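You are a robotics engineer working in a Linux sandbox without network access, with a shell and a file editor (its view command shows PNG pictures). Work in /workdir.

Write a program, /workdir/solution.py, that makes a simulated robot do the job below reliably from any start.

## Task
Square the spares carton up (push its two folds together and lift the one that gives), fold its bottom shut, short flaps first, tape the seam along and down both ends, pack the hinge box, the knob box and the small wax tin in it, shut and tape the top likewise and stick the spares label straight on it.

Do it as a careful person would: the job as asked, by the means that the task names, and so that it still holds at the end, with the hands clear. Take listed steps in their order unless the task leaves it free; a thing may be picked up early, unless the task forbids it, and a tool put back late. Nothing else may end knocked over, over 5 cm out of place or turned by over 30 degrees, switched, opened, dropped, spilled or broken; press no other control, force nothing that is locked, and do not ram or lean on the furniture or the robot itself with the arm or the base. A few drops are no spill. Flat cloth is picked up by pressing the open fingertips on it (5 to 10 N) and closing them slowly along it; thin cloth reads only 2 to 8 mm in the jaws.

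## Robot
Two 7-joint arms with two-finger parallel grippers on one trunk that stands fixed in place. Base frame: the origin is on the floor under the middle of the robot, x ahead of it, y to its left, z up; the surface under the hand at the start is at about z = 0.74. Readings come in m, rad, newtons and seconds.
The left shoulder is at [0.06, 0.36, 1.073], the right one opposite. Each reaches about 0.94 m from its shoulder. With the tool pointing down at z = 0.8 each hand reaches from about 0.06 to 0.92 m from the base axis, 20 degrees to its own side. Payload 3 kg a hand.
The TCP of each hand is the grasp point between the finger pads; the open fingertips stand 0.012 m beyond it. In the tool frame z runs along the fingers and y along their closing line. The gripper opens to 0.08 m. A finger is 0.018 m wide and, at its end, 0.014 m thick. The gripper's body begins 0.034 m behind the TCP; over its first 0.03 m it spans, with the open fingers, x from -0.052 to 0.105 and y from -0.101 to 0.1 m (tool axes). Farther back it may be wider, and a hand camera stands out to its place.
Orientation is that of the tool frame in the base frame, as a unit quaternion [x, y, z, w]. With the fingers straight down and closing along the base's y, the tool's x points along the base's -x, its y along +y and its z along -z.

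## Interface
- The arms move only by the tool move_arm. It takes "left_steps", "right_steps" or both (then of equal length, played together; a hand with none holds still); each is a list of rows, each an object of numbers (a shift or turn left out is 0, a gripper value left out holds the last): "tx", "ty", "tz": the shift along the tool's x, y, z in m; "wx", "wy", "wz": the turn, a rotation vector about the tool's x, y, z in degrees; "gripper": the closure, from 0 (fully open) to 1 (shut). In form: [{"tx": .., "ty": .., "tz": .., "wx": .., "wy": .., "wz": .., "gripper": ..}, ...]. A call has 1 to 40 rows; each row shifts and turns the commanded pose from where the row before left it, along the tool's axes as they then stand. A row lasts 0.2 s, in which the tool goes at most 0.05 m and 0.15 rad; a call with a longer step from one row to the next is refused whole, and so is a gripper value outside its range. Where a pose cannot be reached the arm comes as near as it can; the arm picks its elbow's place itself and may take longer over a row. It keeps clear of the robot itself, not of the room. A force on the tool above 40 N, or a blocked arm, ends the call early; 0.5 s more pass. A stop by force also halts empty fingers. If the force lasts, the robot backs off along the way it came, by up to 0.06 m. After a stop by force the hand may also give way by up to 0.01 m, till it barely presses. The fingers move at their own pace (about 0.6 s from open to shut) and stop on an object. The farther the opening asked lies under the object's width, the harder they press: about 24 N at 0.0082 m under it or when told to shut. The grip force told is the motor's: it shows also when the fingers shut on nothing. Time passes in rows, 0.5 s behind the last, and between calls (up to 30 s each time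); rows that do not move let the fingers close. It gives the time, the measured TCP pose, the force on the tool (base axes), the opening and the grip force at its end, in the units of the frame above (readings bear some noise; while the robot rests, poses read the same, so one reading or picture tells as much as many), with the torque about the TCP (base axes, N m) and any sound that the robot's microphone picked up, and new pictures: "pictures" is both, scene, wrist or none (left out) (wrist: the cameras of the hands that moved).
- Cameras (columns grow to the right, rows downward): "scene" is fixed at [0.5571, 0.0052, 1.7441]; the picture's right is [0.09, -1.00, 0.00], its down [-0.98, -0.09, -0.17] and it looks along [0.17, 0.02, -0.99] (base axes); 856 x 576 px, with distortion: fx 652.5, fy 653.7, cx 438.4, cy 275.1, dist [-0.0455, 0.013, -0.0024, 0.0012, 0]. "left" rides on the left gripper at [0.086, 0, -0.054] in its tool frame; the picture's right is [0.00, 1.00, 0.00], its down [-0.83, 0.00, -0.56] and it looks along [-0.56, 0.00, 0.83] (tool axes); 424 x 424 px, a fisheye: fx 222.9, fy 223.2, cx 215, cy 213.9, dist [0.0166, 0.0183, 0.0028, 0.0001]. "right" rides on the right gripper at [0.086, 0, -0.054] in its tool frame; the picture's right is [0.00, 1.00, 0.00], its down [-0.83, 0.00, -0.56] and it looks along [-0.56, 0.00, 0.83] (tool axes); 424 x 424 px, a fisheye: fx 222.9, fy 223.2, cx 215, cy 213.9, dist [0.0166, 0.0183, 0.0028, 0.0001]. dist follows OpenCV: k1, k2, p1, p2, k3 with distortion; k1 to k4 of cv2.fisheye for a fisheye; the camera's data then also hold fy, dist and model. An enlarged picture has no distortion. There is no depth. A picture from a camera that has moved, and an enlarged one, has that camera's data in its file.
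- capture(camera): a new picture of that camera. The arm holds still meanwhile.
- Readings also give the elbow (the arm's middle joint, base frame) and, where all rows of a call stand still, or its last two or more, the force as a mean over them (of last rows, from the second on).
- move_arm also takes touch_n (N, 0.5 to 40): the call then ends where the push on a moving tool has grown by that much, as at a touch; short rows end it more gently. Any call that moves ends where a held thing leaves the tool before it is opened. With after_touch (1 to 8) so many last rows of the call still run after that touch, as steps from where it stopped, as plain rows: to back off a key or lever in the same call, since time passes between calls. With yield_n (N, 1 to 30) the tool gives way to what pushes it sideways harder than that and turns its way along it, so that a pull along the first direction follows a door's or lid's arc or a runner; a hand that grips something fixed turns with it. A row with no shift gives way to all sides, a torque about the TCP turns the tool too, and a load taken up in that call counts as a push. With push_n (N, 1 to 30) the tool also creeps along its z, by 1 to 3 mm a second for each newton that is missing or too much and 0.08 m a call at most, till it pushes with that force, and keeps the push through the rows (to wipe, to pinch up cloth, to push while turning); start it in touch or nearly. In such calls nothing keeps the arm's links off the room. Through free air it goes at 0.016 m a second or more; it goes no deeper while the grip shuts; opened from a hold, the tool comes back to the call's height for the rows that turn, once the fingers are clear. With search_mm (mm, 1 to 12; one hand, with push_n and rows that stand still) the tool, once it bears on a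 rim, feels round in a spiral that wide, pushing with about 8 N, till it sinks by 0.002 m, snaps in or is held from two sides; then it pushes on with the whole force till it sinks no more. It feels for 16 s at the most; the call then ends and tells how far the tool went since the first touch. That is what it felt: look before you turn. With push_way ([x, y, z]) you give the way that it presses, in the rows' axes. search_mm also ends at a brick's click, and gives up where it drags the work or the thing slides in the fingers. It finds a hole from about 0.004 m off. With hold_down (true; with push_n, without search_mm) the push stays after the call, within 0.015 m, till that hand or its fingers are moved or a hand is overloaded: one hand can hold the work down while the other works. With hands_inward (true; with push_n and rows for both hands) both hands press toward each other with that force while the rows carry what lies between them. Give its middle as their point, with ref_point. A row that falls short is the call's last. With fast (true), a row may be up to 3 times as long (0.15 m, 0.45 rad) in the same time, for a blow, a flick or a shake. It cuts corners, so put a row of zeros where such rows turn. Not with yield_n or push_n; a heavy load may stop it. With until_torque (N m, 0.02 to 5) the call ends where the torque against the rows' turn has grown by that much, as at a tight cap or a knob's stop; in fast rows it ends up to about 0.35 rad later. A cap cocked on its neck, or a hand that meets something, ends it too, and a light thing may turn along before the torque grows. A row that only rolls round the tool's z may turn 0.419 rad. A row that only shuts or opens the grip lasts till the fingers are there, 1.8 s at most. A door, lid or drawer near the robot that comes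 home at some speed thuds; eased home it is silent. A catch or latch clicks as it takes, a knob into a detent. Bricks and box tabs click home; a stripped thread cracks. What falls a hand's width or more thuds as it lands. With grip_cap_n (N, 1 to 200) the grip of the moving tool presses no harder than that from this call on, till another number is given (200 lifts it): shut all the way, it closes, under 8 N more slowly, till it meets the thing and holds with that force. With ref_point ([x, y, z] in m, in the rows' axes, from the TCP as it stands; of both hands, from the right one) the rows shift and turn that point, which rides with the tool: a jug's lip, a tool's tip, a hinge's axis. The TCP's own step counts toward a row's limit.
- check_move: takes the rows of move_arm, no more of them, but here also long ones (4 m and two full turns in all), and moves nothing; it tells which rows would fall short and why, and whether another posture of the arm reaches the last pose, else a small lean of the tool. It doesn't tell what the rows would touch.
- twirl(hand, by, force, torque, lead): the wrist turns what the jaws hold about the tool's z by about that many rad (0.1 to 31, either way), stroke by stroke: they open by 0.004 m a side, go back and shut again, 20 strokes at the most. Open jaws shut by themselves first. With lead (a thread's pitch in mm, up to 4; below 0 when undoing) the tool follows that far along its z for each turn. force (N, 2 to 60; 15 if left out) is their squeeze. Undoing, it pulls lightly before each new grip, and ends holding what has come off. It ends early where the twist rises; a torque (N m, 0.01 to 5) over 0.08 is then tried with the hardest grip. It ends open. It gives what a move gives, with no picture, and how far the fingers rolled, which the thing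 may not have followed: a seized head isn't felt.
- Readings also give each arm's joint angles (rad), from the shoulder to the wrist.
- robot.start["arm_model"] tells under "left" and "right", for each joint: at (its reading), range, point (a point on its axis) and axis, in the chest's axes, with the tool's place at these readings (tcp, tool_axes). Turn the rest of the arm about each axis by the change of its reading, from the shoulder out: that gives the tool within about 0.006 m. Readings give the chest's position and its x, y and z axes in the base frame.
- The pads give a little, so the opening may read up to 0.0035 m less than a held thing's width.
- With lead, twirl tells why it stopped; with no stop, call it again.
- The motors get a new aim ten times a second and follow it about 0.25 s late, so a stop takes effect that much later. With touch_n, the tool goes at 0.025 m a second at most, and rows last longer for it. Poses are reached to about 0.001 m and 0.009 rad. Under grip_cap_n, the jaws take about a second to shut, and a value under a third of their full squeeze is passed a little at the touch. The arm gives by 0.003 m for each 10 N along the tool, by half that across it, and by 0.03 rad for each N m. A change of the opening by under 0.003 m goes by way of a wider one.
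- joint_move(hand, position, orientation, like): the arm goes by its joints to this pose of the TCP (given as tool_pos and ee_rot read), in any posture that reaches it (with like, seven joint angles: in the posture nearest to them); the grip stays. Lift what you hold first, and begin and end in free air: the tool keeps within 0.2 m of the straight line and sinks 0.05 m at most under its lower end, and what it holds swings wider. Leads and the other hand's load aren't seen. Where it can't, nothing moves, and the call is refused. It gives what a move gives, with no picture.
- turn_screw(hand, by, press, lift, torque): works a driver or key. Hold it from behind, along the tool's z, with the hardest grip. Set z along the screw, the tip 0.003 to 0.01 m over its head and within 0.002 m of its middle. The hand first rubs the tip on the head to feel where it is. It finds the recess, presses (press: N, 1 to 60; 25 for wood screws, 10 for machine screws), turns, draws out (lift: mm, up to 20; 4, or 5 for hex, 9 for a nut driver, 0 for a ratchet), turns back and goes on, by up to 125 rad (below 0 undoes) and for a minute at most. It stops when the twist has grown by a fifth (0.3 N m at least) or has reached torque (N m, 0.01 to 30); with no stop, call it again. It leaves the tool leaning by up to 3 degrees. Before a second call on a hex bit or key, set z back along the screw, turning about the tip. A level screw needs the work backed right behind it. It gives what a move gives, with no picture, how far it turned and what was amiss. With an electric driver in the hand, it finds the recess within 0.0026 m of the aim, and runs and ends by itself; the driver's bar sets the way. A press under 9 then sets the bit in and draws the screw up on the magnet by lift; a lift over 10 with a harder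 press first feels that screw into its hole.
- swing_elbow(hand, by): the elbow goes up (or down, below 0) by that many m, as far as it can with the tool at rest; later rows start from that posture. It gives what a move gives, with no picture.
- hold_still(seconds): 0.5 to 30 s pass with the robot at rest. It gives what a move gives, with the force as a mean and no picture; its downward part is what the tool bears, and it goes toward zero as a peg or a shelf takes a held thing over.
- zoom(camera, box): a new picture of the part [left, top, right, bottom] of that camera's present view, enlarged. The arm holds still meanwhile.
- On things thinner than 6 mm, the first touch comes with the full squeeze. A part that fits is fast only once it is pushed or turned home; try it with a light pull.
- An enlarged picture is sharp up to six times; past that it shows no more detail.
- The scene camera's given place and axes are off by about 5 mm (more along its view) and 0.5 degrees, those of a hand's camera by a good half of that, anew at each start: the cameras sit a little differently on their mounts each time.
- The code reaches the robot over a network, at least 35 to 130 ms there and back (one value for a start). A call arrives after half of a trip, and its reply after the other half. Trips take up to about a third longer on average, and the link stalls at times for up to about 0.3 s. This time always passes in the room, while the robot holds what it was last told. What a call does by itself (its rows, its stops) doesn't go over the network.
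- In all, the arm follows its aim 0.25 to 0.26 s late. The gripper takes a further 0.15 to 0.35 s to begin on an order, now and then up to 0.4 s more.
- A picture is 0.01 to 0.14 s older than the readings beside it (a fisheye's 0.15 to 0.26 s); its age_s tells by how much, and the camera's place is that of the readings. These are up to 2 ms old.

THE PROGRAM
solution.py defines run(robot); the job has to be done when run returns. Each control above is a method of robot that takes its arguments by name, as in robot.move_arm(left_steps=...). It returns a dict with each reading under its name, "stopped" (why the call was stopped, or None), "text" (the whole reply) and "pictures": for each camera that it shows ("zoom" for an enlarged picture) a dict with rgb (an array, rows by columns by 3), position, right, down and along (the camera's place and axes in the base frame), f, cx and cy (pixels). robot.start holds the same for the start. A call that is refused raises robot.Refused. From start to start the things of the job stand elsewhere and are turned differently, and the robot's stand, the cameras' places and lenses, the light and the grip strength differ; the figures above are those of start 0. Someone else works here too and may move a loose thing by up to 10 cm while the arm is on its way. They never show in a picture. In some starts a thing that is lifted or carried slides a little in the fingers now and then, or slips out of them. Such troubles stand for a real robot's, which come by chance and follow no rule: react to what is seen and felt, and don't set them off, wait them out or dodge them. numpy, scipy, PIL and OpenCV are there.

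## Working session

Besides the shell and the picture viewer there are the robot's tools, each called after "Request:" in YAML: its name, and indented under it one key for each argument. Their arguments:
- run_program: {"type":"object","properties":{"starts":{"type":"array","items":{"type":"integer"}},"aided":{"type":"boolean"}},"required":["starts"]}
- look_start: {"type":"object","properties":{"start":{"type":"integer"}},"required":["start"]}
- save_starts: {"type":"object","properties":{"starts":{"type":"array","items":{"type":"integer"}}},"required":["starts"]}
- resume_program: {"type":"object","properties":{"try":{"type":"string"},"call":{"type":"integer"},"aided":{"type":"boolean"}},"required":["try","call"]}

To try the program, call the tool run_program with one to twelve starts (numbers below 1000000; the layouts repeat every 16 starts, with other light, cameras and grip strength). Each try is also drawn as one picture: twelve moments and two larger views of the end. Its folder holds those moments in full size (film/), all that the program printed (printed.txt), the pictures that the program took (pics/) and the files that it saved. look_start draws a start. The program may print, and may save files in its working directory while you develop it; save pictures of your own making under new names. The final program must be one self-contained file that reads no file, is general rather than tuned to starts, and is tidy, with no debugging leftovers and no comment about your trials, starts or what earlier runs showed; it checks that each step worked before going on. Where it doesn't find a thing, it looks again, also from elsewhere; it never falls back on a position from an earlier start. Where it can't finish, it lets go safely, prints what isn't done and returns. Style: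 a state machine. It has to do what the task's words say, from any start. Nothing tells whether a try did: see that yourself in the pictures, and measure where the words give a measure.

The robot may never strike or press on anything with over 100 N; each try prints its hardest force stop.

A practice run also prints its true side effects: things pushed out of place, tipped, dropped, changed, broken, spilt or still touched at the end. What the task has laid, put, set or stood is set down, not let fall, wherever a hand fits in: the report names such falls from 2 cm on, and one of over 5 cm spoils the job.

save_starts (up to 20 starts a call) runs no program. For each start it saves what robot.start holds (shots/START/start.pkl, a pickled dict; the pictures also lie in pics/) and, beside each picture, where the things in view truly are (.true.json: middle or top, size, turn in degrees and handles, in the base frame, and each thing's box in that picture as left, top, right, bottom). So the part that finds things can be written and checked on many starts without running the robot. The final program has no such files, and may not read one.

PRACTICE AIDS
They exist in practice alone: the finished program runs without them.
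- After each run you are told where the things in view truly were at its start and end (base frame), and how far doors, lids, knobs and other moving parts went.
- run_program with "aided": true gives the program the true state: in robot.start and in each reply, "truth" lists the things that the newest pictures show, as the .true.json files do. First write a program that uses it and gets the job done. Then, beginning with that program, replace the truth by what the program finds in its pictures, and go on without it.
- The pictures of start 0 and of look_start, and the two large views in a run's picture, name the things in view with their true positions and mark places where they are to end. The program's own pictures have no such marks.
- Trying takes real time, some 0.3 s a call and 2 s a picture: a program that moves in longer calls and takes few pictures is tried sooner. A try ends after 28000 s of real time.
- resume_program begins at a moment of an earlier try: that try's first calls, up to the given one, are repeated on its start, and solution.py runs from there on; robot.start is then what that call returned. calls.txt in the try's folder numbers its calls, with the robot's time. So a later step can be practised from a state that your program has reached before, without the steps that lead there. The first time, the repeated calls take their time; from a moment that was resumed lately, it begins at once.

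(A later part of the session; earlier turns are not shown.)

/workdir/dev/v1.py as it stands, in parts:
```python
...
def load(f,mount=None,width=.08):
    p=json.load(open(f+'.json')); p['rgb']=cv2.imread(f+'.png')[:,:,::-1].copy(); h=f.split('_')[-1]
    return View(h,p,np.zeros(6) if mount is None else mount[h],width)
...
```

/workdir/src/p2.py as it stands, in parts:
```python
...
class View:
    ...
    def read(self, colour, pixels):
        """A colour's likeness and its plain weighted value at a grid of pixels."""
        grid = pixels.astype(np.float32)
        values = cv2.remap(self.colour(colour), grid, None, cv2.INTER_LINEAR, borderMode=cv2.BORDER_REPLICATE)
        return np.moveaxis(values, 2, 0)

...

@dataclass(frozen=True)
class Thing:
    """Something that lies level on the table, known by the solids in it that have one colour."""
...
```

```bash
cd /workdir; sed -n 340,680p src/p3.py
```

```text
        numbers, score = fit(views, FLAT.colour, FLAT.model, [*self.places[FLAT], *np.zeros(12)],
                             [0.02, 0.02, 5, 0.0001] + ([0.002] * 3 + [0.004] * 3) * 2, (6, 4, 3, 3), aligning=True)
        if score < 0.55:
            raise Setback("the views of the flat carton do not agree")
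        self.places[FLAT] = numbers[:4]
        for hand, mount in zip(SIDE, numbers[4:].reshape(2, 6)):
            self.mounts[hand][:] = mount
        roller = carry(standing(*self.places[GUN]), [[0.141, -0.05, 0], [0.037, 0.008, 0]])[:, 1] + [0.013, 0.054]
        feeder = carry(standing(*self.places[LABEL]), block((-0.06, 0.06), (-0.03, 0.085), [0]))[:, 1]
        self.station_y = max(roller.max() + 0.27, feeder.max() + 0.24, -0.05)
        return self.clear_space

    def clear_space(self):
        """Brings the things to be packed to the left of the work and within easy reach, the nearest first."""
        waiting = [item for item in ITEMS if not self.is_parked(item, self.places[item])]
        if not waiting:
            return self.place_flat
        item = min(waiting, key=lambda item: self.places[item][0])
        hand = next((hand for hand in SIDE if self.grasp_for(hand, item, self.places[item]) is not None), None)
        for idle in set(SIDE) - {hand or "left"}:
            self.stand_by(idle)
        if hand is None:
            self.pull_nearer(item)
            return self.clear_space
        self.pick_up(hand, item, lambda place: self.grasp_for(hand, item, place), item.size[1])
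        if hand == "left":
            self.set_down(hand, self.parking_place(item))
        else:
            x, y, _ = carry(standing(*self.places[FLAT]), [0, -0.03, 0])
            self.set_down(hand, np.array([x, y, self.places[item][2], TABLE + FLAT.size[2]]))
        return self.clear_space

    def stand_by(self, hand):
        side = SIDE[hand]
        self.arms.move(**{hand: [aloft(self.arms.at(hand)),
                                 pose([0.55, self.station_y + 0.36 * side, 1.1], down(-50 * side))]})

    def look_at_flat(self):
        x, y = self.places[FLAT][:2]
        views = self.views(**{hand: [aloft(self.arms.at(hand), TABLE + 0.2), gaze([x, y + 0.12 * side, TABLE], 0, 8, 0.34)]
                              for hand, side in SIDE.items()})
        place, score = FLAT.fit(views, self.places[FLAT])
        if score < 0.6:
            place, score = max((place, score), FLAT.search(views), key=lambda result: result[1])
        if score < 0.45:
            self.find([FLAT])
        else:
            self.places[FLAT] = place
        return self.places[FLAT]

    def place_flat(self):
        """Slides the flat carton to the station, square to the robot."""
        target = np.array([STATION_X + 0.005, self.station_y, 0, TABLE])

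        def hands(place, height):
            return [standing(*place) @ touching([0, 0.135 * side, top + height], down(60 * side))
                    for side, top in ((1, 0.009), (-1, 0.0125))]

        for _ in range(3):
            place = self.look_at_flat()
            if np.linalg.norm(place[:2] - target[:2]) < 0.012 and abs(place[2]) < 4:
                return self.square_up
            self.both([hands(place, 0.03)], width=0.04)
            self.both([hands(place, -0.003)], step=0.008)
            self.both([hands(target, -0.003)], step=0.012)
            self.both([hands(target, 0.03)], step=0.02)
            self.places[FLAT] = target
        raise Setback("the flat carton will not slide")

    def square_up(self):
        """Pushes the two folds together, lifts the left one, which gives, and works the tube past square."""
        flat = standing(*self.places[FLAT])

        def at_folds(gap, left_height=0.0, right_height=0.0):
            return (on_fold(flat, 1, [0, 0.19 + gap, 0.003 + left_height], 5),
                    on_fold(flat, -1, [0, -0.19 - gap, 0.0095 + right_height], 7))

        self.both([at_folds(0.012, 0.035, 0.035)], width=0.04)
        self.both([at_folds(0.012)], step=0.008)
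        self.both([at_folds(0.009)], step=0.008)
        self.both([at_folds(-0.012)], step=0.004)
        self.both([at_folds(-0.0125, 0.03)], step=0.004)
        self.both([on_folds(flat, *row) for row in (
            (-0.03, 11, 6, 0.007, 5, 12), (-0.03, 15, 13, 0.005, 10, 20), (-0.03, 21, 21, 0.004, 16, 28),
            (-0.03, 28, 28, 0.003, 22, 35), (-0.03, 36, 35, 0.002, 28, 40), (-0.03, 45, 43, 0.002, 33, 44),
            (-0.03, 54, 50, 0.002, 38, 45), (-0.03, 68, 67, 0.002, 45, 45))], step=0.014)
        self.both([on_folds(flat, -0.04, 50, 52, 0.001, 35, 45), on_folds(flat, -0.06, 35, 50, 0.001, 28, 45)], step=0.014)
        left, right = on_folds(flat, -0.09, 5, 50, 0.001, 22, 45)
        self.both([on_folds(flat, -0.08, 20, 50, 0.001, 24, 45), (left, right)], step=0.014)
        self.arms.move(right=shifted(right, [0, -0.06, -0.01]), step=0.008)
        self.arms.move(left=shifted(left, [0, 0.03, 0]), step=0.008)
        self.both([(pose([0.6, self.places[FLAT][1] + 0.26, 1.02], down(45)),
                    pose([0.6, self.places[FLAT][1] - 0.3, 1.05], down(-45)))])
        x, y, yaw, _ = self.places[FLAT]
        self.inspect(Carton("lying", x, y - 0.03, yaw, shear=55))
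        return self.stand_up

    def stand_up(self):
        """Pinches the upper bottom flap and tips the tube away from the robot, so that it stands bottom up."""
        tube = self.carton
        height = 2 * HALF_WIDTH * sin(tube.shear) + 1.5 * BOARD
        hinge, pivot = np.array([-0.051, -HALF_WIDTH * cos(tube.shear), height]), np.array([0.13, 0, 0])
        start = np.array([tube.x, tube.y, tube.yaw])
        end = np.array([STATION_X - 0.133 - height / 2, self.station_y, 0])

        def tipped(angle):
            rotation = rot(Y, angle / 2 - 45) @ down(90)
            spot = pivot + rot(Y, angle) @ (hinge - pivot) - 0.062 * rotation[:, 2]
            return standing(*(start + (end - start) * angle / 90)) @ pose(spot, rotation)

        pinch = standing(*start) @ pose(hinge + [-0.052, 0, 0.003], rot(Y, -45) @ down(90))
        self.stand_by("left")
        self.arms.move(right=[shifted(pinch, [-0.06, 0, 0.08]), shifted(pinch, [-0.06, 0, 0])], width=0.056)
        self.arms.move(right=pinch, step=0.015)
        if not 0.0015 < self.arms.grip("right", 0) < 0.012:
            self.arms.grip("right", 0.056)
            self.arms.move(right=shifted(pinch, [-0.06, 0, 0]), step=0.015)
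            raise Setback("the fingers missed the flap")
        self.arms.move(right=[tipped(angle) for angle in (0, 10, 20, 30, 45, 60, 75, 90)], step=0.025)
        self.arms.grip("right", 0.04)
        self.inspect(Carton("inverted", STATION_X, self.station_y, -90, shear=tube.shear + 4, back=-8))
        self.tick_off("square the carton up")
        return self.fold_short_flaps

    def fold_short_flaps(self):
        """Folds both short flaps in at once, well past level; that also pulls the tube square."""
        carton = self.carton

        def hands(fold, radius, off=0.0):
            squared = np.interp(fold, (0, 10, 20, 32, 45, 60, 75), (0, 0.1, 0.35, 0.6, 0.83, 0.93, 1))
            shear = carton.shear + squared * (90 - carton.shear)
            return [on_short_flap(carton, side, shear, fold, radius, off) for side in (1, -1)]

        ready = hands(0, 0.055, 0.02)
        self.both([[raised(hand, 0.05) for hand in ready], ready], width=OPEN)
        self.both([hands(*row) for row in ((0, 0.055), (10, 0.055), (20, 0.055), (32, 0.055), (45, 0.055), (60, 0.053),
                                           (75, 0.05), (90, 0.048), (105, 0.048), (118, 0.05))], step=0.007)
        self.both([hands(105, 0.048), hands(90, 0.048), hands(70, 0.048), [raised(hand, 0.06) for hand in hands(70, 0.048)]],
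                  step=0.012)
        self.inspect(replace(carton, shear=88, ends=(67, 67)))
        if abs(self.carton.shear - 90) > 10 or min(self.carton.ends) < 40:
            raise Setback("the short flaps did not stay folded")
        return self.turn_lengthwise

    def swivel(self, y, yaw):
        """Slides and turns the standing carton to a place by its front flap."""
        for _ in range(3):
            carton = self.carton
            start, end = np.array([carton.x, carton.y, carton.yaw]), np.array([STATION_X, y, yaw])
            if np.linalg.norm(end[:2] - start[:2]) < 0.02 and abs(end[2] - start[2]) < 6:
                return
            pinch = pose([0, -HALF_WIDTH - BOARD / 2, carton.long_hinge + 0.065], down(180))
            way = [standing(*(start + share * (end - start))) @ pinch for share in np.linspace(0, 1, 8)]
            self.stand_by("left")
            self.arms.move(right=raised(way[0], 0.06), width=0.045)
            self.arms.move(right=way[0], step=0.015)
            if not 0.0015 < self.arms.grip("right", 0) < 0.012:
                raise Setback("the fingers missed the flap")
            self.arms.move(right=way, step=0.02, turn=0.1)
            self.arms.grip("right", 0.04)
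            self.inspect(replace(carton, x=STATION_X, y=y, yaw=yaw))
        raise Setback("the carton will not turn")

    def turn_lengthwise(self):
        """Turns the seam to point away from the robot, the way that the tape will run."""
        self.swivel(min(self.station_y, max(self.station_y - 0.05, 0)), 0)
        return self.spread_back_flap if self.carton.back > -18 else self.fold_long_flaps

    def spread_back_flap(self):
        """Bends the back flap outward to make room for a hand, while the other hand steadies the carton."""
        carton = self.carton

        def hands(back, front, back_off=0.0, front_off=0.0):
            return (on_long_flap(carton, 1, back, 0.066, 12, back_off, inside=True),
                    on_long_flap(carton, -1, front, 0.045, 8, front_off, inside=True))

        ready = hands(max(carton.back, 0), max(carton.front, 0), 0.008, 0.012)
        self.both([[raised(hand, 0.06) for hand in ready], ready], width=0.04)
        self.both([hands(*row) for row in ((0, 2), (-15, -5), (-30, -6), (-45, -6), (-65, -5))], step=0.012)
        self.both([hands(-65, 0, 0.04, 0.008)], step=0.012)
        self.inspect(replace(carton, front=-2, back=-29))
        if self.carton.back > -15:
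            raise Setback("the back flap did not stay spread")
        return self.pack if self.unpacked and carton.posture == "upright" else self.fold_long_flaps

    def fold_long_flaps(self):
        """Holds the short flaps down till the front flap lies over them, then folds both long flaps flat."""
        carton = self.carton

        def holder(height, y=0.02):
            return carton.frame @ touching([0, y, carton.short_hinge + BOARD + height], down(-90))

        self.both([(holder(0.09), on_front_edge(carton, carton.front, 0.13)),
                   (holder(0.045), on_front_edge(carton, carton.front, 0.095))], width={"left": OPEN, "right": 0.04})
        self.arms.move(left=holder(-0.002), step=0.012)
        self.arms.move(right=[on_front_edge(carton, carton.front, radius) for radius in (0.09, 0.079)], step=0.006)
        self.arms.move(right=[on_front_edge(carton, fold, 0.078) for fold in (12, 24, 36)], step=0.008)
        self.arms.move(left=[holder(0.02, 0.028), holder(0.06, 0.06), holder(0.1, 0.14)], step=0.015)
        ready = on_long_flap(carton, 1, carton.back, 0.07, 38, 0.015)
        self.both([(shifted(ready, [0, 0.02, 0.05]), self.arms.aim["right"]), (ready, on_long_flap(carton, -1, 38, 0.072, 34))],
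                  width=0.04)
        self.arms.move(left=[on_long_flap(carton, 1, fold, 0.07, 38) for fold in (carton.back, -10, 10, 25, 40)], step=0.01)

        def hands(fold, radius, lean, off):
            return [on_long_flap(carton, side, fold, radius, lean, off) for side in (1, -1)]

        self.both([hands(55, 0.066, 40, 0), hands(70, 0.06, 40, -0.001), hands(80, 0.055, 40, -0.002),
                   hands(90, 0.052, 40, -0.003)], step=0.008)
        self.both([hands(70, 0.06, 40, 0), hands(45, 0.065, 40, 0.01), hands(20, 0.1, 30, 0.02)], step=0.02)
        self.inspect(replace(carton, shear=90, front=45, back=45, ends=(87, 87)))
        if min(self.carton.front, self.carton.back) < 30:
            raise Setback("the long flaps did not stay folded")
        self.tick_off("fold the top shut" if carton.posture == "upright" else "fold the bottom shut")
        return self.tape_seam

    def hold_shut(self):
        """Comes down astride the seam with the left hand, closing its fingers as the flaps sink."""
        carton, radius = self.carton, 0.066

        def astride(height):
            return carton.frame @ touching([-0.035, 0, carton.top + height], rot(Y, -20) @ down(0), across=FINGER_HALF_WIDTH)

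        def width(fold):
            return 2 * (HALF_WIDTH - radius * sin(fold) + BOARD * cos(fold))

        self.arms.move(left=[astride(0.11), astride(0.067)], width=width(40))
        for fold in (44, 54, 66, 80):
            self.arms.move(left=astride(radius * cos(fold)), step=0.005, width=width(fold))
        self.arms.press("left", astride(-0.005), 17)

    def tape_seam(self):
        """Rolls the gun up the far wall, along the seam and down the near wall, and tips it to cut the tape."""
        carton, arms = self.carton, self.arms

        def gun(x, height, slope, y=0.0):
            return with_gun(carton, x, height, slope, y)

        def beside_seam(height):
            return carton.frame @ touching([0, 0.06, carton.top + height], rot(X, -42) @ down(-90), across=FINGER_HALF_WIDTH)

        self.hold_shut()
        self.pick_up("right", GUN, lambda place: standing(*place) @ GUN_GRASP, 0.022)
        rest = pose([0.62, self.places[GUN][1] + 0.06, 1.03], down(0))
        arms.move(right=[aloft(arms.at("right"), 0.97), rest, gun(0.145, 0.06, 45, -0.2), gun(0.145, 0.04, 92)], step=0.03, turn=0.1)
        arms.move(right=gun(0.138, -0.053, 92), step=0.02)
        arms.sounds = ""
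        for wall in (0.12, 0.117, 0.114):
            arms.move(right=gun(wall, -0.053, 92), step=0.004)
            if "rip" in arms.sounds:
                break
        else:
            arms.move(right=gun(0.145, -0.053, 92), step=0.01)
            raise Setback("the tape did not take")
        corner = [gun(wall - 0.0085 + 0.008 * cos(angle), 0.001 + 0.008 * sin(angle), 92) for angle in (0, 30, 60, 90)]
        arms.move(right=[gun(wall, -0.001, 92), *corner, gun(0.1, 0.009, 92)], step=0.006)
        arms.move(right=gun(0.06, 0.009, 85), step=0.008)
        arms.move(left=[shifted(arms.aim["left"], [-0.01, 0, 0.05]), shifted(beside_seam(0.05), [-0.04, 0.03, 0]), beside_seam(0.02)])
        arms.press("left", beside_seam(-0.004), 16)
        arms.move(right=[gun(-0.02, 0.007, 55), gun(-0.1, 0.003, 22)], step=0.015)
        arms.move(right=[gun(x, height, 22) for x, height in ((-0.112, 0.003), (-0.122, 0), (-0.127, -0.007), (-0.124, -0.016),
                                                              (-0.119, -0.02))], step=0.003)
        arms.move(right=gun(-0.119, -0.053, 22), step=0.006)
        arms.sounds = ""
        for slope in (40, 50, 56, 62, 70):
            arms.move(right=gun(-0.12 - 0.00045 * max(slope - 50, 0), -0.053, slope), step=0.008)
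            if "snap" in arms.sounds:
                break
        arms.move(right=gun(-0.16, -0.053, slope), step=0.008)
        arms.move(right=[gun(-0.17, 0.06, 55), gun(-0.1, 0.08, 45, -0.15)], left=shifted(arms.aim["left"], [0, 0.04, 0.1]))
        arms.move(right=shifted(rest, [-0.07, 0, 0]), step=0.03, turn=0.1)
        self.set_down("right", self.places[GUN])
        self.inspect(replace(carton, front=90, back=90, ends=(90, 90)))
        if min(self.carton.front, self.carton.back) < 75:
            raise Setback("the tape does not hold the flaps")
        self.tick_off("tape the top" if carton.posture == "upright" else "tape the bottom")
        return self.stick_label if carton.posture == "upright" else self.turn_over

    def turn_over(self):
        """Squeezes the carton between both hands, lifts it and rolls it over onto its taped bottom."""
        carton, middle = self.carton, 0.075
        grip = carton.top - middle + 0.002

        def hands(*args):
            return on_long_walls(carton, *args)

        self.both([[carton.frame @ pose([0, 0.17 * side, 0.3], down(-90 * side)) for side in (1, -1)],
                   hands(0.22, -180, -38, 0.04), hands(grip, -180, -38, 0.02)], width=OPEN)
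        self.both([hands(grip, -180, -38, -0.005)], step=0.005)
        self.both([hands(grip + 0.03, -180, -38, -0.005)], step=0.01)
        self.both([hands(0.2, -180, 0, -0.0045)], step=0.02, turn=0.08)
        self.both([hands(0.2, roll, 0, -0.0045) for roll in (-135, -90, -45, 0)], turn=0.12)
        self.both([hands(middle + 0.03, 0, 24, -0.0045)], step=0.02, turn=0.08)
        self.both([hands(middle - 0.005, 0, 24, -0.0045)], touch_n=3)
        apart = [shifted(self.arms.at(hand), [0, 0.03 * side, 0.005]) for hand, side in SIDE.items()]
        self.both([apart], step=0.008)
        self.both([[raised(hand, 0.1) for hand in apart],
                   [carton.frame @ pose([0, 0.22 * side, 0.3], down(70 * side)) for side in (1, -1)]])
        self.inspect(Carton("upright", carton.x, carton.y, carton.yaw))
        return self.spread_back_flap

    def pack(self):
        """Puts the next item in: the boxes go to the two ends and the tin between them."""
        item, carton, arms = self.unpacked[0], self.carton, self.arms
        x, roll = {HINGES: (0.007, 0), KNOBS: (0, 25), TIN: (0.002, 0)}[item]
        self.stand_by("right")
        self.pick_up("left", item, lambda place: self.grasp_for("left", item, place, 10), item.size[1])
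        floor = 0.007 + item.size[2] - 0.004 + 0.025 * sin(roll)
        arms.move(left=[aloft(arms.at("left"), TABLE + 0.26), in_carton(carton, x, 0.26, roll), in_carton(carton, x, 0.2, roll)],
                  step=0.03)
        arms.move(left=in_carton(carton, x, floor - 0.004, roll), touch_n=4)
        if arms.at("left")[2, 3] > TABLE + floor + 0.045:
            raise Setback(f"the {item.name} does not go in")
        self.release("left")
        self.unpacked.remove(item)
        if item is not TIN:
            start, end, roll = (-0.003, 0.003, 25) if item is HINGES else (0.004, 0, 0)
            arms.move(left=[raised(arms.aim["left"], 0.03), in_carton(carton, start, 0.072, roll)], step=0.012)
            arms.grip("left", 0)
            arms.move(left=in_carton(carton, start, 0.04, roll), touch_n=6)
            arms.move(left=in_carton(carton, end, 0.04, 0), step=0.008, turn=0.08)
            arms.grip("left", OPEN)
            arms.grip("left", 0.05)
        arms.move(left=[raised(arms.aim["left"], 0.02), in_carton(carton, 0, 0.21, 0)], step=0.02)
        self.inspect()
        if self.unpacked:
            return self.pack
        self.tick_off("pack the carton")
        return self.turn_crosswise

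    def turn_crosswise(self):
        """Turns the packed carton so that each hand has a short flap before it."""
        self.swivel(self.station_y, -90)
        return self.fold_short_flaps

    def stick_label(self):
        return None


def run(robot):
    Job(robot).run()
```

```bash
cd /workdir; cat dev/dry.py; cat dev/kin.py; cat dev/lay.py; cat dev/chk.py; cat dev/v1.py | head -60
```

```text
# kinematic dry run with ideal perception
import sys,pickle
from kin import Kin
from lay import layout
import lib
src=''.join(open(f'/workdir/src/p{i}.py').read() for i in (1,2,3)); exec(src)
class Refused(Exception): pass
class Fake:
    Refused=Refused
    def __init__(s,n):
        st=pickle.load(open(f'/workdir/shots/{n}/start.pkl','rb')); s.start=st; s.k={h:Kin(h,st) for h in SIDE}; s.q={h:s.k[h].at for h in SIDE}
        s.T={h:pose(st[h+'_tool_pos'],Rotation.from_quat(st[h+'_ee_rot']).as_matrix()) for h in SIDE}; s.w=dict(left=.08,right=.08); s.t=0; s.state=''; s.worst={}; s.job=None; s.expect=.003
    def move_arm(s,**kw):
        for h in SIDE:
            rows=kw.get(h+'_steps',[]); assert len(rows)<=40
            for r in rows:
                t=np.array([r.get(k,0) for k in('tx','ty','tz')]); w=np.radians([r.get(k,0) for k in('wx','wy','wz')]); assert np.linalg.norm(t)<=.05 and np.linalg.norm(w)<=.15,(t,w)
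                s.T[h]=s.T[h]@pose(t,Rotation.from_rotvec(w).as_matrix())
                if 'gripper' in r: s.w[h]=max(.08*(1-r['gripper']),s.expect if len(rows)==1 else 0)
                if np.linalg.norm(t)+np.linalg.norm(w)>0:
                    s.q[h],e=s.k[h].ik(s.T[h],s.q[h],9,.1); m=s.k[h].margin(s.q[h]); key=(s.state,h)
                    if e>.004 and e>s.worst.get(key,(0,))[0]: s.worst[key]=(round(e,3),int(m.argmin()+1),round(m.min(),2),s.T[h][:3,3].round(2).tolist(),round(heading(-s.T[h][:3,0])))
        s.t+=.2*max(len(kw.get(h+'_steps',[])) for h in SIDE)+.6
        r={'stopped':None,'heard':'rip snap','chest position':s.start['chest position'],'pictures':{}}
        for h in SIDE: r.update({h+'_tool_pos':s.T[h][:3,3],h+'_ee_rot':Rotation.from_matrix(s.T[h][:3,:3]).as_quat(),h+'_ft_force':[0,0,0],h+'_grip_width':s.w[h]})
        return r
def dry(n):
    L=layout(n); R=Fake(n); pl=lambda T: np.array([T[0,3],T[1,3],heading(T[:3,0]),TABLE])
    truth={FLAT:pl(L['carton']),GUN:pl(L['gun']),LABEL:pl(L['label']),HINGES:pl(L['hinge']),KNOBS:pl(L['knob']),TIN:pl(L['tin'])}
    Thing.search=lambda s,v: (truth[s],1); Thing.fit=lambda s,v,p,**k: (np.array(p),1); Carton.fit=lambda s,v:(s,1)
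    globals()['fit']=lambda v,c,m,g,*a,**k:(np.array(g),1); log=[]
    class J(Job):
        def views(s,width=None,**w): s.arms.move(**w,width=width); s.arms.rest(*w); return []
        def step(s,st): R.state=st.__name__+('2' if s.carton and s.carton.posture=='upright' else ''); return st()
        def pick_up(s,h,t,g,w):
            R.expect=w; super().pick_up(h,t,g,w); R.expect=.003; G=s.held[h][1]
            if t is not GUN and 'clear' in R.state: log.append(f'{h[0]}:{t.name[:4]} lean{np.degrees(np.arccos(min(1,-G[2,2]))):.0f}')
        def set_down(s,h,p):
            if 'clear' in R.state: log.append(f'->({p[0]:.2f},{p[1]:.2f}) room{s.room_at(s.held[h][0],p)*1000:.0f}')
            super().set_down(h,p)
        def pull_nearer(s,i): p=s.places[i]; super().pull_nearer(i); log.append(f'pull {i.name[:4]} {(s.places[i]-p)[:2].round(2)} room{s.room_at(i,s.places[i])*1000:.0f}')
    j=J(R); j.run(); print(n,'ys %.2f t %.0f'%(j.station_y,R.t),' '.join(log))
    for k,v in R.worst.items(): print('     ',k,*v)
for n in map(int,sys.argv[1:]): dry(n)
import pickle,numpy as np
from lib import *
_st=pickle.load(open('/workdir/shots/0/start.pkl','rb'))
def K(a): return np.array([[0,-a[2],a[1]],[a[2],0,-a[0]],[-a[1],a[0],0]])
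class Kin:
    def __init__(s,h,st=_st):
        m=st['arm_model'][h]; s.at=np.array(m['at']); s.lo,s.hi=np.array(m['range']).T
        s.P=np.array(m['point'])+st['chest position']; s.A=np.array([unit(a) for a in m['axis']])
        s.T=pose(np.array(m['tcp'])+st['chest position'],Rot.from_matrix(np.array(m['tool_axes']).T).as_matrix())
        s.K=[K(a) for a in s.A]; s.K2=[k@k for k in s.K]
    def fk(s,q):
        R=np.eye(3); t=np.zeros(3); P=[];A=[]
        for i in range(7):
            P.append(R@s.P[i]+t); A.append(R@s.A[i]); d=q[i]-s.at[i]
            Ri=np.eye(3)+np.sin(d)*s.K[i]+(1-np.cos(d))*s.K2[i]
            t=t+R@(s.P[i]-Ri@s.P[i]); R=R@Ri
        return pose(t,R)@s.T,np.array(P),np.array(A)
    def ik(s,T,q,it=60,null=.25):
        q=np.array(q,float); mid=(s.lo+s.hi)/2; half=(s.hi-s.lo)/2
        for i in range(it):
            F,P,A=s.fk(q); e=np.r_[T[:3,3]-F[:3,3],.3*rv(T[:3,:3]@F[:3,:3].T)]
            J=np.vstack([np.cross(A,F[:3,3]-P).T,.3*A.T]); Ji=J.T@inv(J@J.T+1e-4*np.eye(6))
            g=-((q-mid)/half)**5*null*(i<it-6)
            dq=Ji@e+(np.eye(7)-Ji@J)@g; dq*=min(1,.3/(np.abs(dq).max()+1e-9)); q=np.clip(q+dq,s.lo,s.hi)
        return q,np.linalg.norm(e)
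    def margin(s,q): return np.minimum(q-s.lo,s.hi-q)
    def path(s,Ts,q=None,show=True,names=None):
        q=s.at if q is None else q; prev=s.fk(q)[0]; worst=9; err=0
        for k,T in enumerate(Ts):
            n=int(nsteps(prev,T,.05,.2))+1; em=0
            for j in range(n): q,e=s.ik(blend(prev,T,(j+1)/n),q,14); em=max(em,e)
            q,e=s.ik(T,q,25); prev=T; m=s.margin(q); worst=min(worst,m.min()); err=max(err,e)
            if show: print(names[k] if names else k,T[:3,3].round(2),'q',q.round(2),'m%.2f j%d e%.3f/%.3f'%(m.min(),m.argmin()+1,e,em),'elbow',s.fk(q)[1][3].round(2))
        return q,worst,err
from c1 import *
import json
def truth(n):
    T={}
    for f in glob.glob(f'/workdir/shots/{n}/pics/*.true.json'):
        for t in json.load(open(f))['things']: T[t['name'].replace('spares carton ','')]=t
    return T
def layout(n):
    T=truth(n); i=T['inside']; R=rot(Z,i['yaw']+90); c=np.array(i['top'])+R@[0.045,-.08,0]; c[2]=TZ
    L={'carton':pose(c,R)}
    for k,nm in (('hinge','hinge box'),('knob','knob box'),('tin','small wax tin'),('gun','red tape gun'),('label','spares label')):
        if nm in T: L[k]=pose(T[nm]['centre'],rot(Z,T[nm]['yaw']))
    return L
def box(a,b,c=(0,0)): return np.array([[c[0]+x*a/2,c[1]+y*b/2,0] for x,y in ((-1,-1),(1,-1),(1,1),(-1,1))])
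if __name__=='__main__':
  ims=[]
  for n in range(16):
    L=layout(n); im=np.full((190,400,3),255,np.uint8); px=lambda P: np.int32(np.c_[(.6-P[:,1])*300,(1.05-P[:,0])*300])
    def poly(T,P,c): cv2.polylines(im,[px(app(T,P))],True,c,1,cv2.LINE_AA)
    for y in np.arange(-.7,.61,.1): cv2.polylines(im,[px(np.array([[.5,y],[1.05,y]]))],False,(235,235,235) if abs(y)>.01 else (150,150,150))
    for x in np.arange(.5,1.05,.1): cv2.polylines(im,[px(np.array([[x,-.7],[x,.6]]))],False,(235,235,235))
    circ=lambda r,c=(0,0): np.array([[c[0]+r*np.cos(a),c[1]+r*np.sin(a),0] for a in np.linspace(0,6.28,20)])
    poly(L['carton'],box(.262,.38),(0,100,200))
    for k,P,c in (('hinge',box(.1,.048),(0,150,0)),('knob',box(.085,.052),(255,0,0)),('tin',circ(.028),(0,180,220)),('label',box(.12,.118,(0,.026)),(0,0,0)),('gun',circ(.054,(.037,.008)),(0,0,255)),('gun',circ(.0125,(.141,-.05)),(0,0,255)),('gun',box(.13,.022,(-.087,-.017)),(0,0,255))):
        if k in L: poly(L[k],P,c)
    cv2.putText(im,str(n),(3,15),0,.5,(0,0,0)); ims.append(im)
    print(n,' '.join(f"{k}({T[0,3]:.2f},{T[1,3]:.2f},{np.degrees(np.arctan2(T[1,0],T[0,0])):.0f})" for k,T in L.items()))
  cv2.imwrite('/workdir/pics/m.png',np.vstack([np.hstack(ims[i:i+4]) for i in range(0,16,4)]))
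import ast,builtins,sys
src=open('/workdir/solution.py').read(); t=ast.parse(src)
d=set(dir(builtins))
for n in ast.walk(t):
    if isinstance(n,ast.Name) and not isinstance(n.ctx,ast.Load): d.add(n.id)
    elif isinstance(n,(ast.FunctionDef,ast.ClassDef)): d.add(n.name)
    elif isinstance(n,ast.arg): d.add(n.arg)
    elif isinstance(n,ast.alias): d.add((n.asname or n.name).split('.')[0])
    elif isinstance(n,ast.ExceptHandler) and n.name: d.add(n.name)
bad={(n.id,n.lineno) for n in ast.walk(t) if isinstance(n,ast.Name) and n.id not in d}
if bad: print('UNDEFINED',bad)
import sys,json,glob,time
exec(open('/workdir/src/p1.py').read()+open('/workdir/src/p2.py').read())
np.set_printoptions(precision=1,suppress=True,linewidth=170)
def load(f,mount=None,width=.08):
    p=json.load(open(f+'.json')); p['rgb']=cv2.imread(f+'.png')[:,:,::-1].copy(); h=f.split('_')[-1]
    return View(h,p,np.zeros(6) if mount is None else mount[h],width)
def err(p,t,per=360): return np.r_[(p[:2]-t[:2])*1000,wrap(p[2]-t[2],per)]
def draw(v,colour,solids,reach=3,s=2,crop=None):
    im=cv2.resize(v.picture['rgb'],None,fx=s,fy=s,interpolation=cv2.INTER_CUBIC); f,g,sh=v.outline(solids); c=np.concatenate(solids)
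    px=v.pixels(c[f]+sh*(c[g]-c[f]))
    for p in px: cv2.circle(im,tuple(np.int32((p+.5)*s)),1,(255,0,255),-1)
    for p in v.match(colour,solids,reach).edges: cv2.circle(im,tuple(np.int32((p+.5)*s)),1,(0,255,0),-1)
    if crop:
        m=np.int32(np.clip((px.min(0)+px.max(0))/2*s-crop/2,0,424*s-crop)); im=im[m[1]:m[1]+crop,m[0]:m[0]+crop]
    return im
def save(ims,cols):
    ims=ims+[0*ims[0]]*(-len(ims)%cols)
    cv2.imwrite('/workdir/pics/m.png',np.vstack([np.hstack(ims[i:i+cols]) for i in range(0,len(ims),cols)])[:,:,::-1])
if __name__=='__main__':
  for d in sorted(glob.glob('/workdir/runs/028*')):
    T=json.load(open(d+'/truth.json')); M={h:np.zeros(6) for h in SIDE}
    V={k:[load(f'{d}/pics/{k:03d}_{h}',M) for h in SIDE] for k in (2,5,8,10,13)}
    i=T['spares carton inside']; c=np.array(i['top'])+rot(Z,i['yaw']+90)@[.045,-.08,0]; ft=np.array([c[0],c[1],i['yaw']+90])
    t0=time.time(); p,s=FLAT.search(V[2]); print(d[-8:],'flat',err(p,ft),'%.2f %.1fs'%(s,time.time()-t0),end=' ')
    n,s=fit(V[2]+V[5]+V[8],'card',FLAT.model,[*p,*[0]*12],[.02,.02,5]+([.002]*3+[.004]*3)*2,(6,4,3,3),True)
    print('cal',err(n,ft),'%.2f'%s,n[3:]*1000)
    for h,m in zip(SIDE,n[3:].reshape(2,6)): M[h][:]=m
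    for th,nm,per,more in ((HINGES,'hinge box',180,[(13,0)]),(KNOBS,'knob box',180,[(10,0)]),(TIN,'small wax tin',1e-9,[]),(GUN,'red tape gun',360,[(10,1)]),(LABEL,'spares label',360,[(13,1)])):
        t=np.array([*T[nm]['centre'][:2],T[nm]['yaw']]); t0=time.time(); p,s=th.search(V[2]); o=f'   {nm[:5]} {err(p,t,per)} {s:.2f} {time.time()-t0:.1f}s'
        for k,j in more: q,s=th.fit([V[k][j]],p); o+=f' near {err(q,t,per)} {s:.2f}'
        print(o)
```

```bash
cd /workdir; python3 - <<'E'
s=open('src/p2.py').read()
s=s.replace('@dataclass(frozen=True)\nclass Thing','@dataclass(frozen=True, eq=False)\nclass Thing')
open('src/p2.py','w').write(s)
E
nproc; free -g | head -2; cd dev; time python3 dry.py 0 1 2 3
```

```text
2
               total        used        free      shared  buff/cache   available
Mem:               3           0           3           0           0           3
Not done: stick the label on.
0 ys 0.09 t 616 l:hing lean0 ->(0.62,0.40) room48 l:knob lean0 ->(0.77,0.40) room54 r:smal lean13 ->(0.69,0.03) room0 l:smal lean0 ->(0.70,0.50) room49
Not done: stick the label on.
1 ys -0.05 t 601 l:knob lean0 ->(0.59,0.26) room79 l:hing lean0 ->(0.75,0.26) room60 l:smal lean35 ->(0.82,0.33) room46
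      ('place_flat', 'left') 0.462 7 0.0 [0.68, -0.07, 1.01] 0
      ('square_up', 'left') 0.714 7 0.0 [0.56, 0.07, 1.18] -60
      ('stand_up', 'left') 0.736 2 0.0 [0.55, 0.31, 1.1] -50
      ('fold_short_flaps', 'left') 0.714 2 0.0 [0.55, 0.1, 1.18] -60
      ('turn_lengthwise', 'left') 0.736 2 0.0 [0.55, 0.3, 1.1] -50
      ('spread_back_flap', 'left') 0.936 2 0.0 [0.64, 0.08, 0.97] -90
Not done: stick the label on.
2 ys 0.11 t 581 pull smal [-0.03  0.01] room55 l:smal lean26 ->(0.82,0.42) room46
Not done: stick the label on.
3 ys -0.05 t 557 l:smal lean0 ->(0.67,0.38) room44
      ('fold_long_flaps', 'left') 0.026 1 0.0 [0.64, -0.03, 1.0] -90
      ('tape_seam', 'left') 0.011 1 0.0 [0.61, -0.05, 1.03] 0
      ('pack2', 'left') 0.17 1 0.0 [0.61, -0.07, 0.99] -90
      ('fold_long_flaps2', 'left') 0.033 1 0.0 [0.64, -0.03, 0.93] -90
      ('tape_seam2', 'left') 0.019 1 0.0 [0.61, -0.05, 0.95] 0
real	1m53.080s
user	1m50.755s
sys	0m0.211s
```

```bash
cd /workdir; cat dev/e14.py; ls runs | tail -12; python3 - <<'E'
import pickle
st=pickle.load(open('shots/0/start.pkl','rb'))
print(st['arm_model']['left']['range'], st['arm_model']['right']['range'])
E
grep -n "0\.6[0-9]" dev/st7.py | head
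```

```text
def run(robot):
    b=Bot(robot); t=b.truth['spares label']; F=pose(t['centre'],rot(Z,t['yaw'])); p=45 if t['yaw']>-70 else 66
    def H(y,z,p=p): a=np.radians(p); return F@pose([0,y,z],axes([0,np.cos(a),-np.sin(a)],x=-X))
    def st(tag): b.cap('right'); print(tag,b.truth['spares label'])
    z=.003 if p==45 else .006
    b.go(right=[pose([.6,-.3,1.05],down(-90)),H(-.1,.12)],grip=.6); st('pre')
    b.go(right=[H(-.07,.04),H(-.07,z)],step=.015); b.go(right=H(-.046,z),step=.006,tag='in'); st('in')
    b.grip('right',1); st('shut'); print(b.last['text'][-300:])
    b.go(right=H(-.05,.025),step=.005,tag='up'); st('up')
    b.go(right=H(-.07,.06),step=.008,tag='up2'); st('up2')
    b.go(right=H(-.1,.15),step=.012,tag='up3'); st('up3'); b.peek('scene',b.meas('right')[:3,3],.15)
    b.go(right=H(-.1,.17,20),step=.012,tag='flat'); st('flat'); print(b.last['text'][-300:])
023_start3
024_start3
025_start3
026_start3
027_start3
027_start7
028_start0
028_start111
028_start18
028_start37
028_start54
028_start77
[[-2.86234, 2.86234], [-1.72788, 1.72788], [-2.86234, 2.86234], [0.10472, 3.03687], [-2.86234, 2.86234], [-0.57596, 3.12414], [-3.64774, 2.07694]] [[-2.86234, 2.86234], [-1.72788, 1.72788], [-2.86234, 2.86234], [0.10472, 3.03687], [-2.86234, 2.86234], [-0.57596, 3.12414], [-3.64774, 2.07694]]
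```

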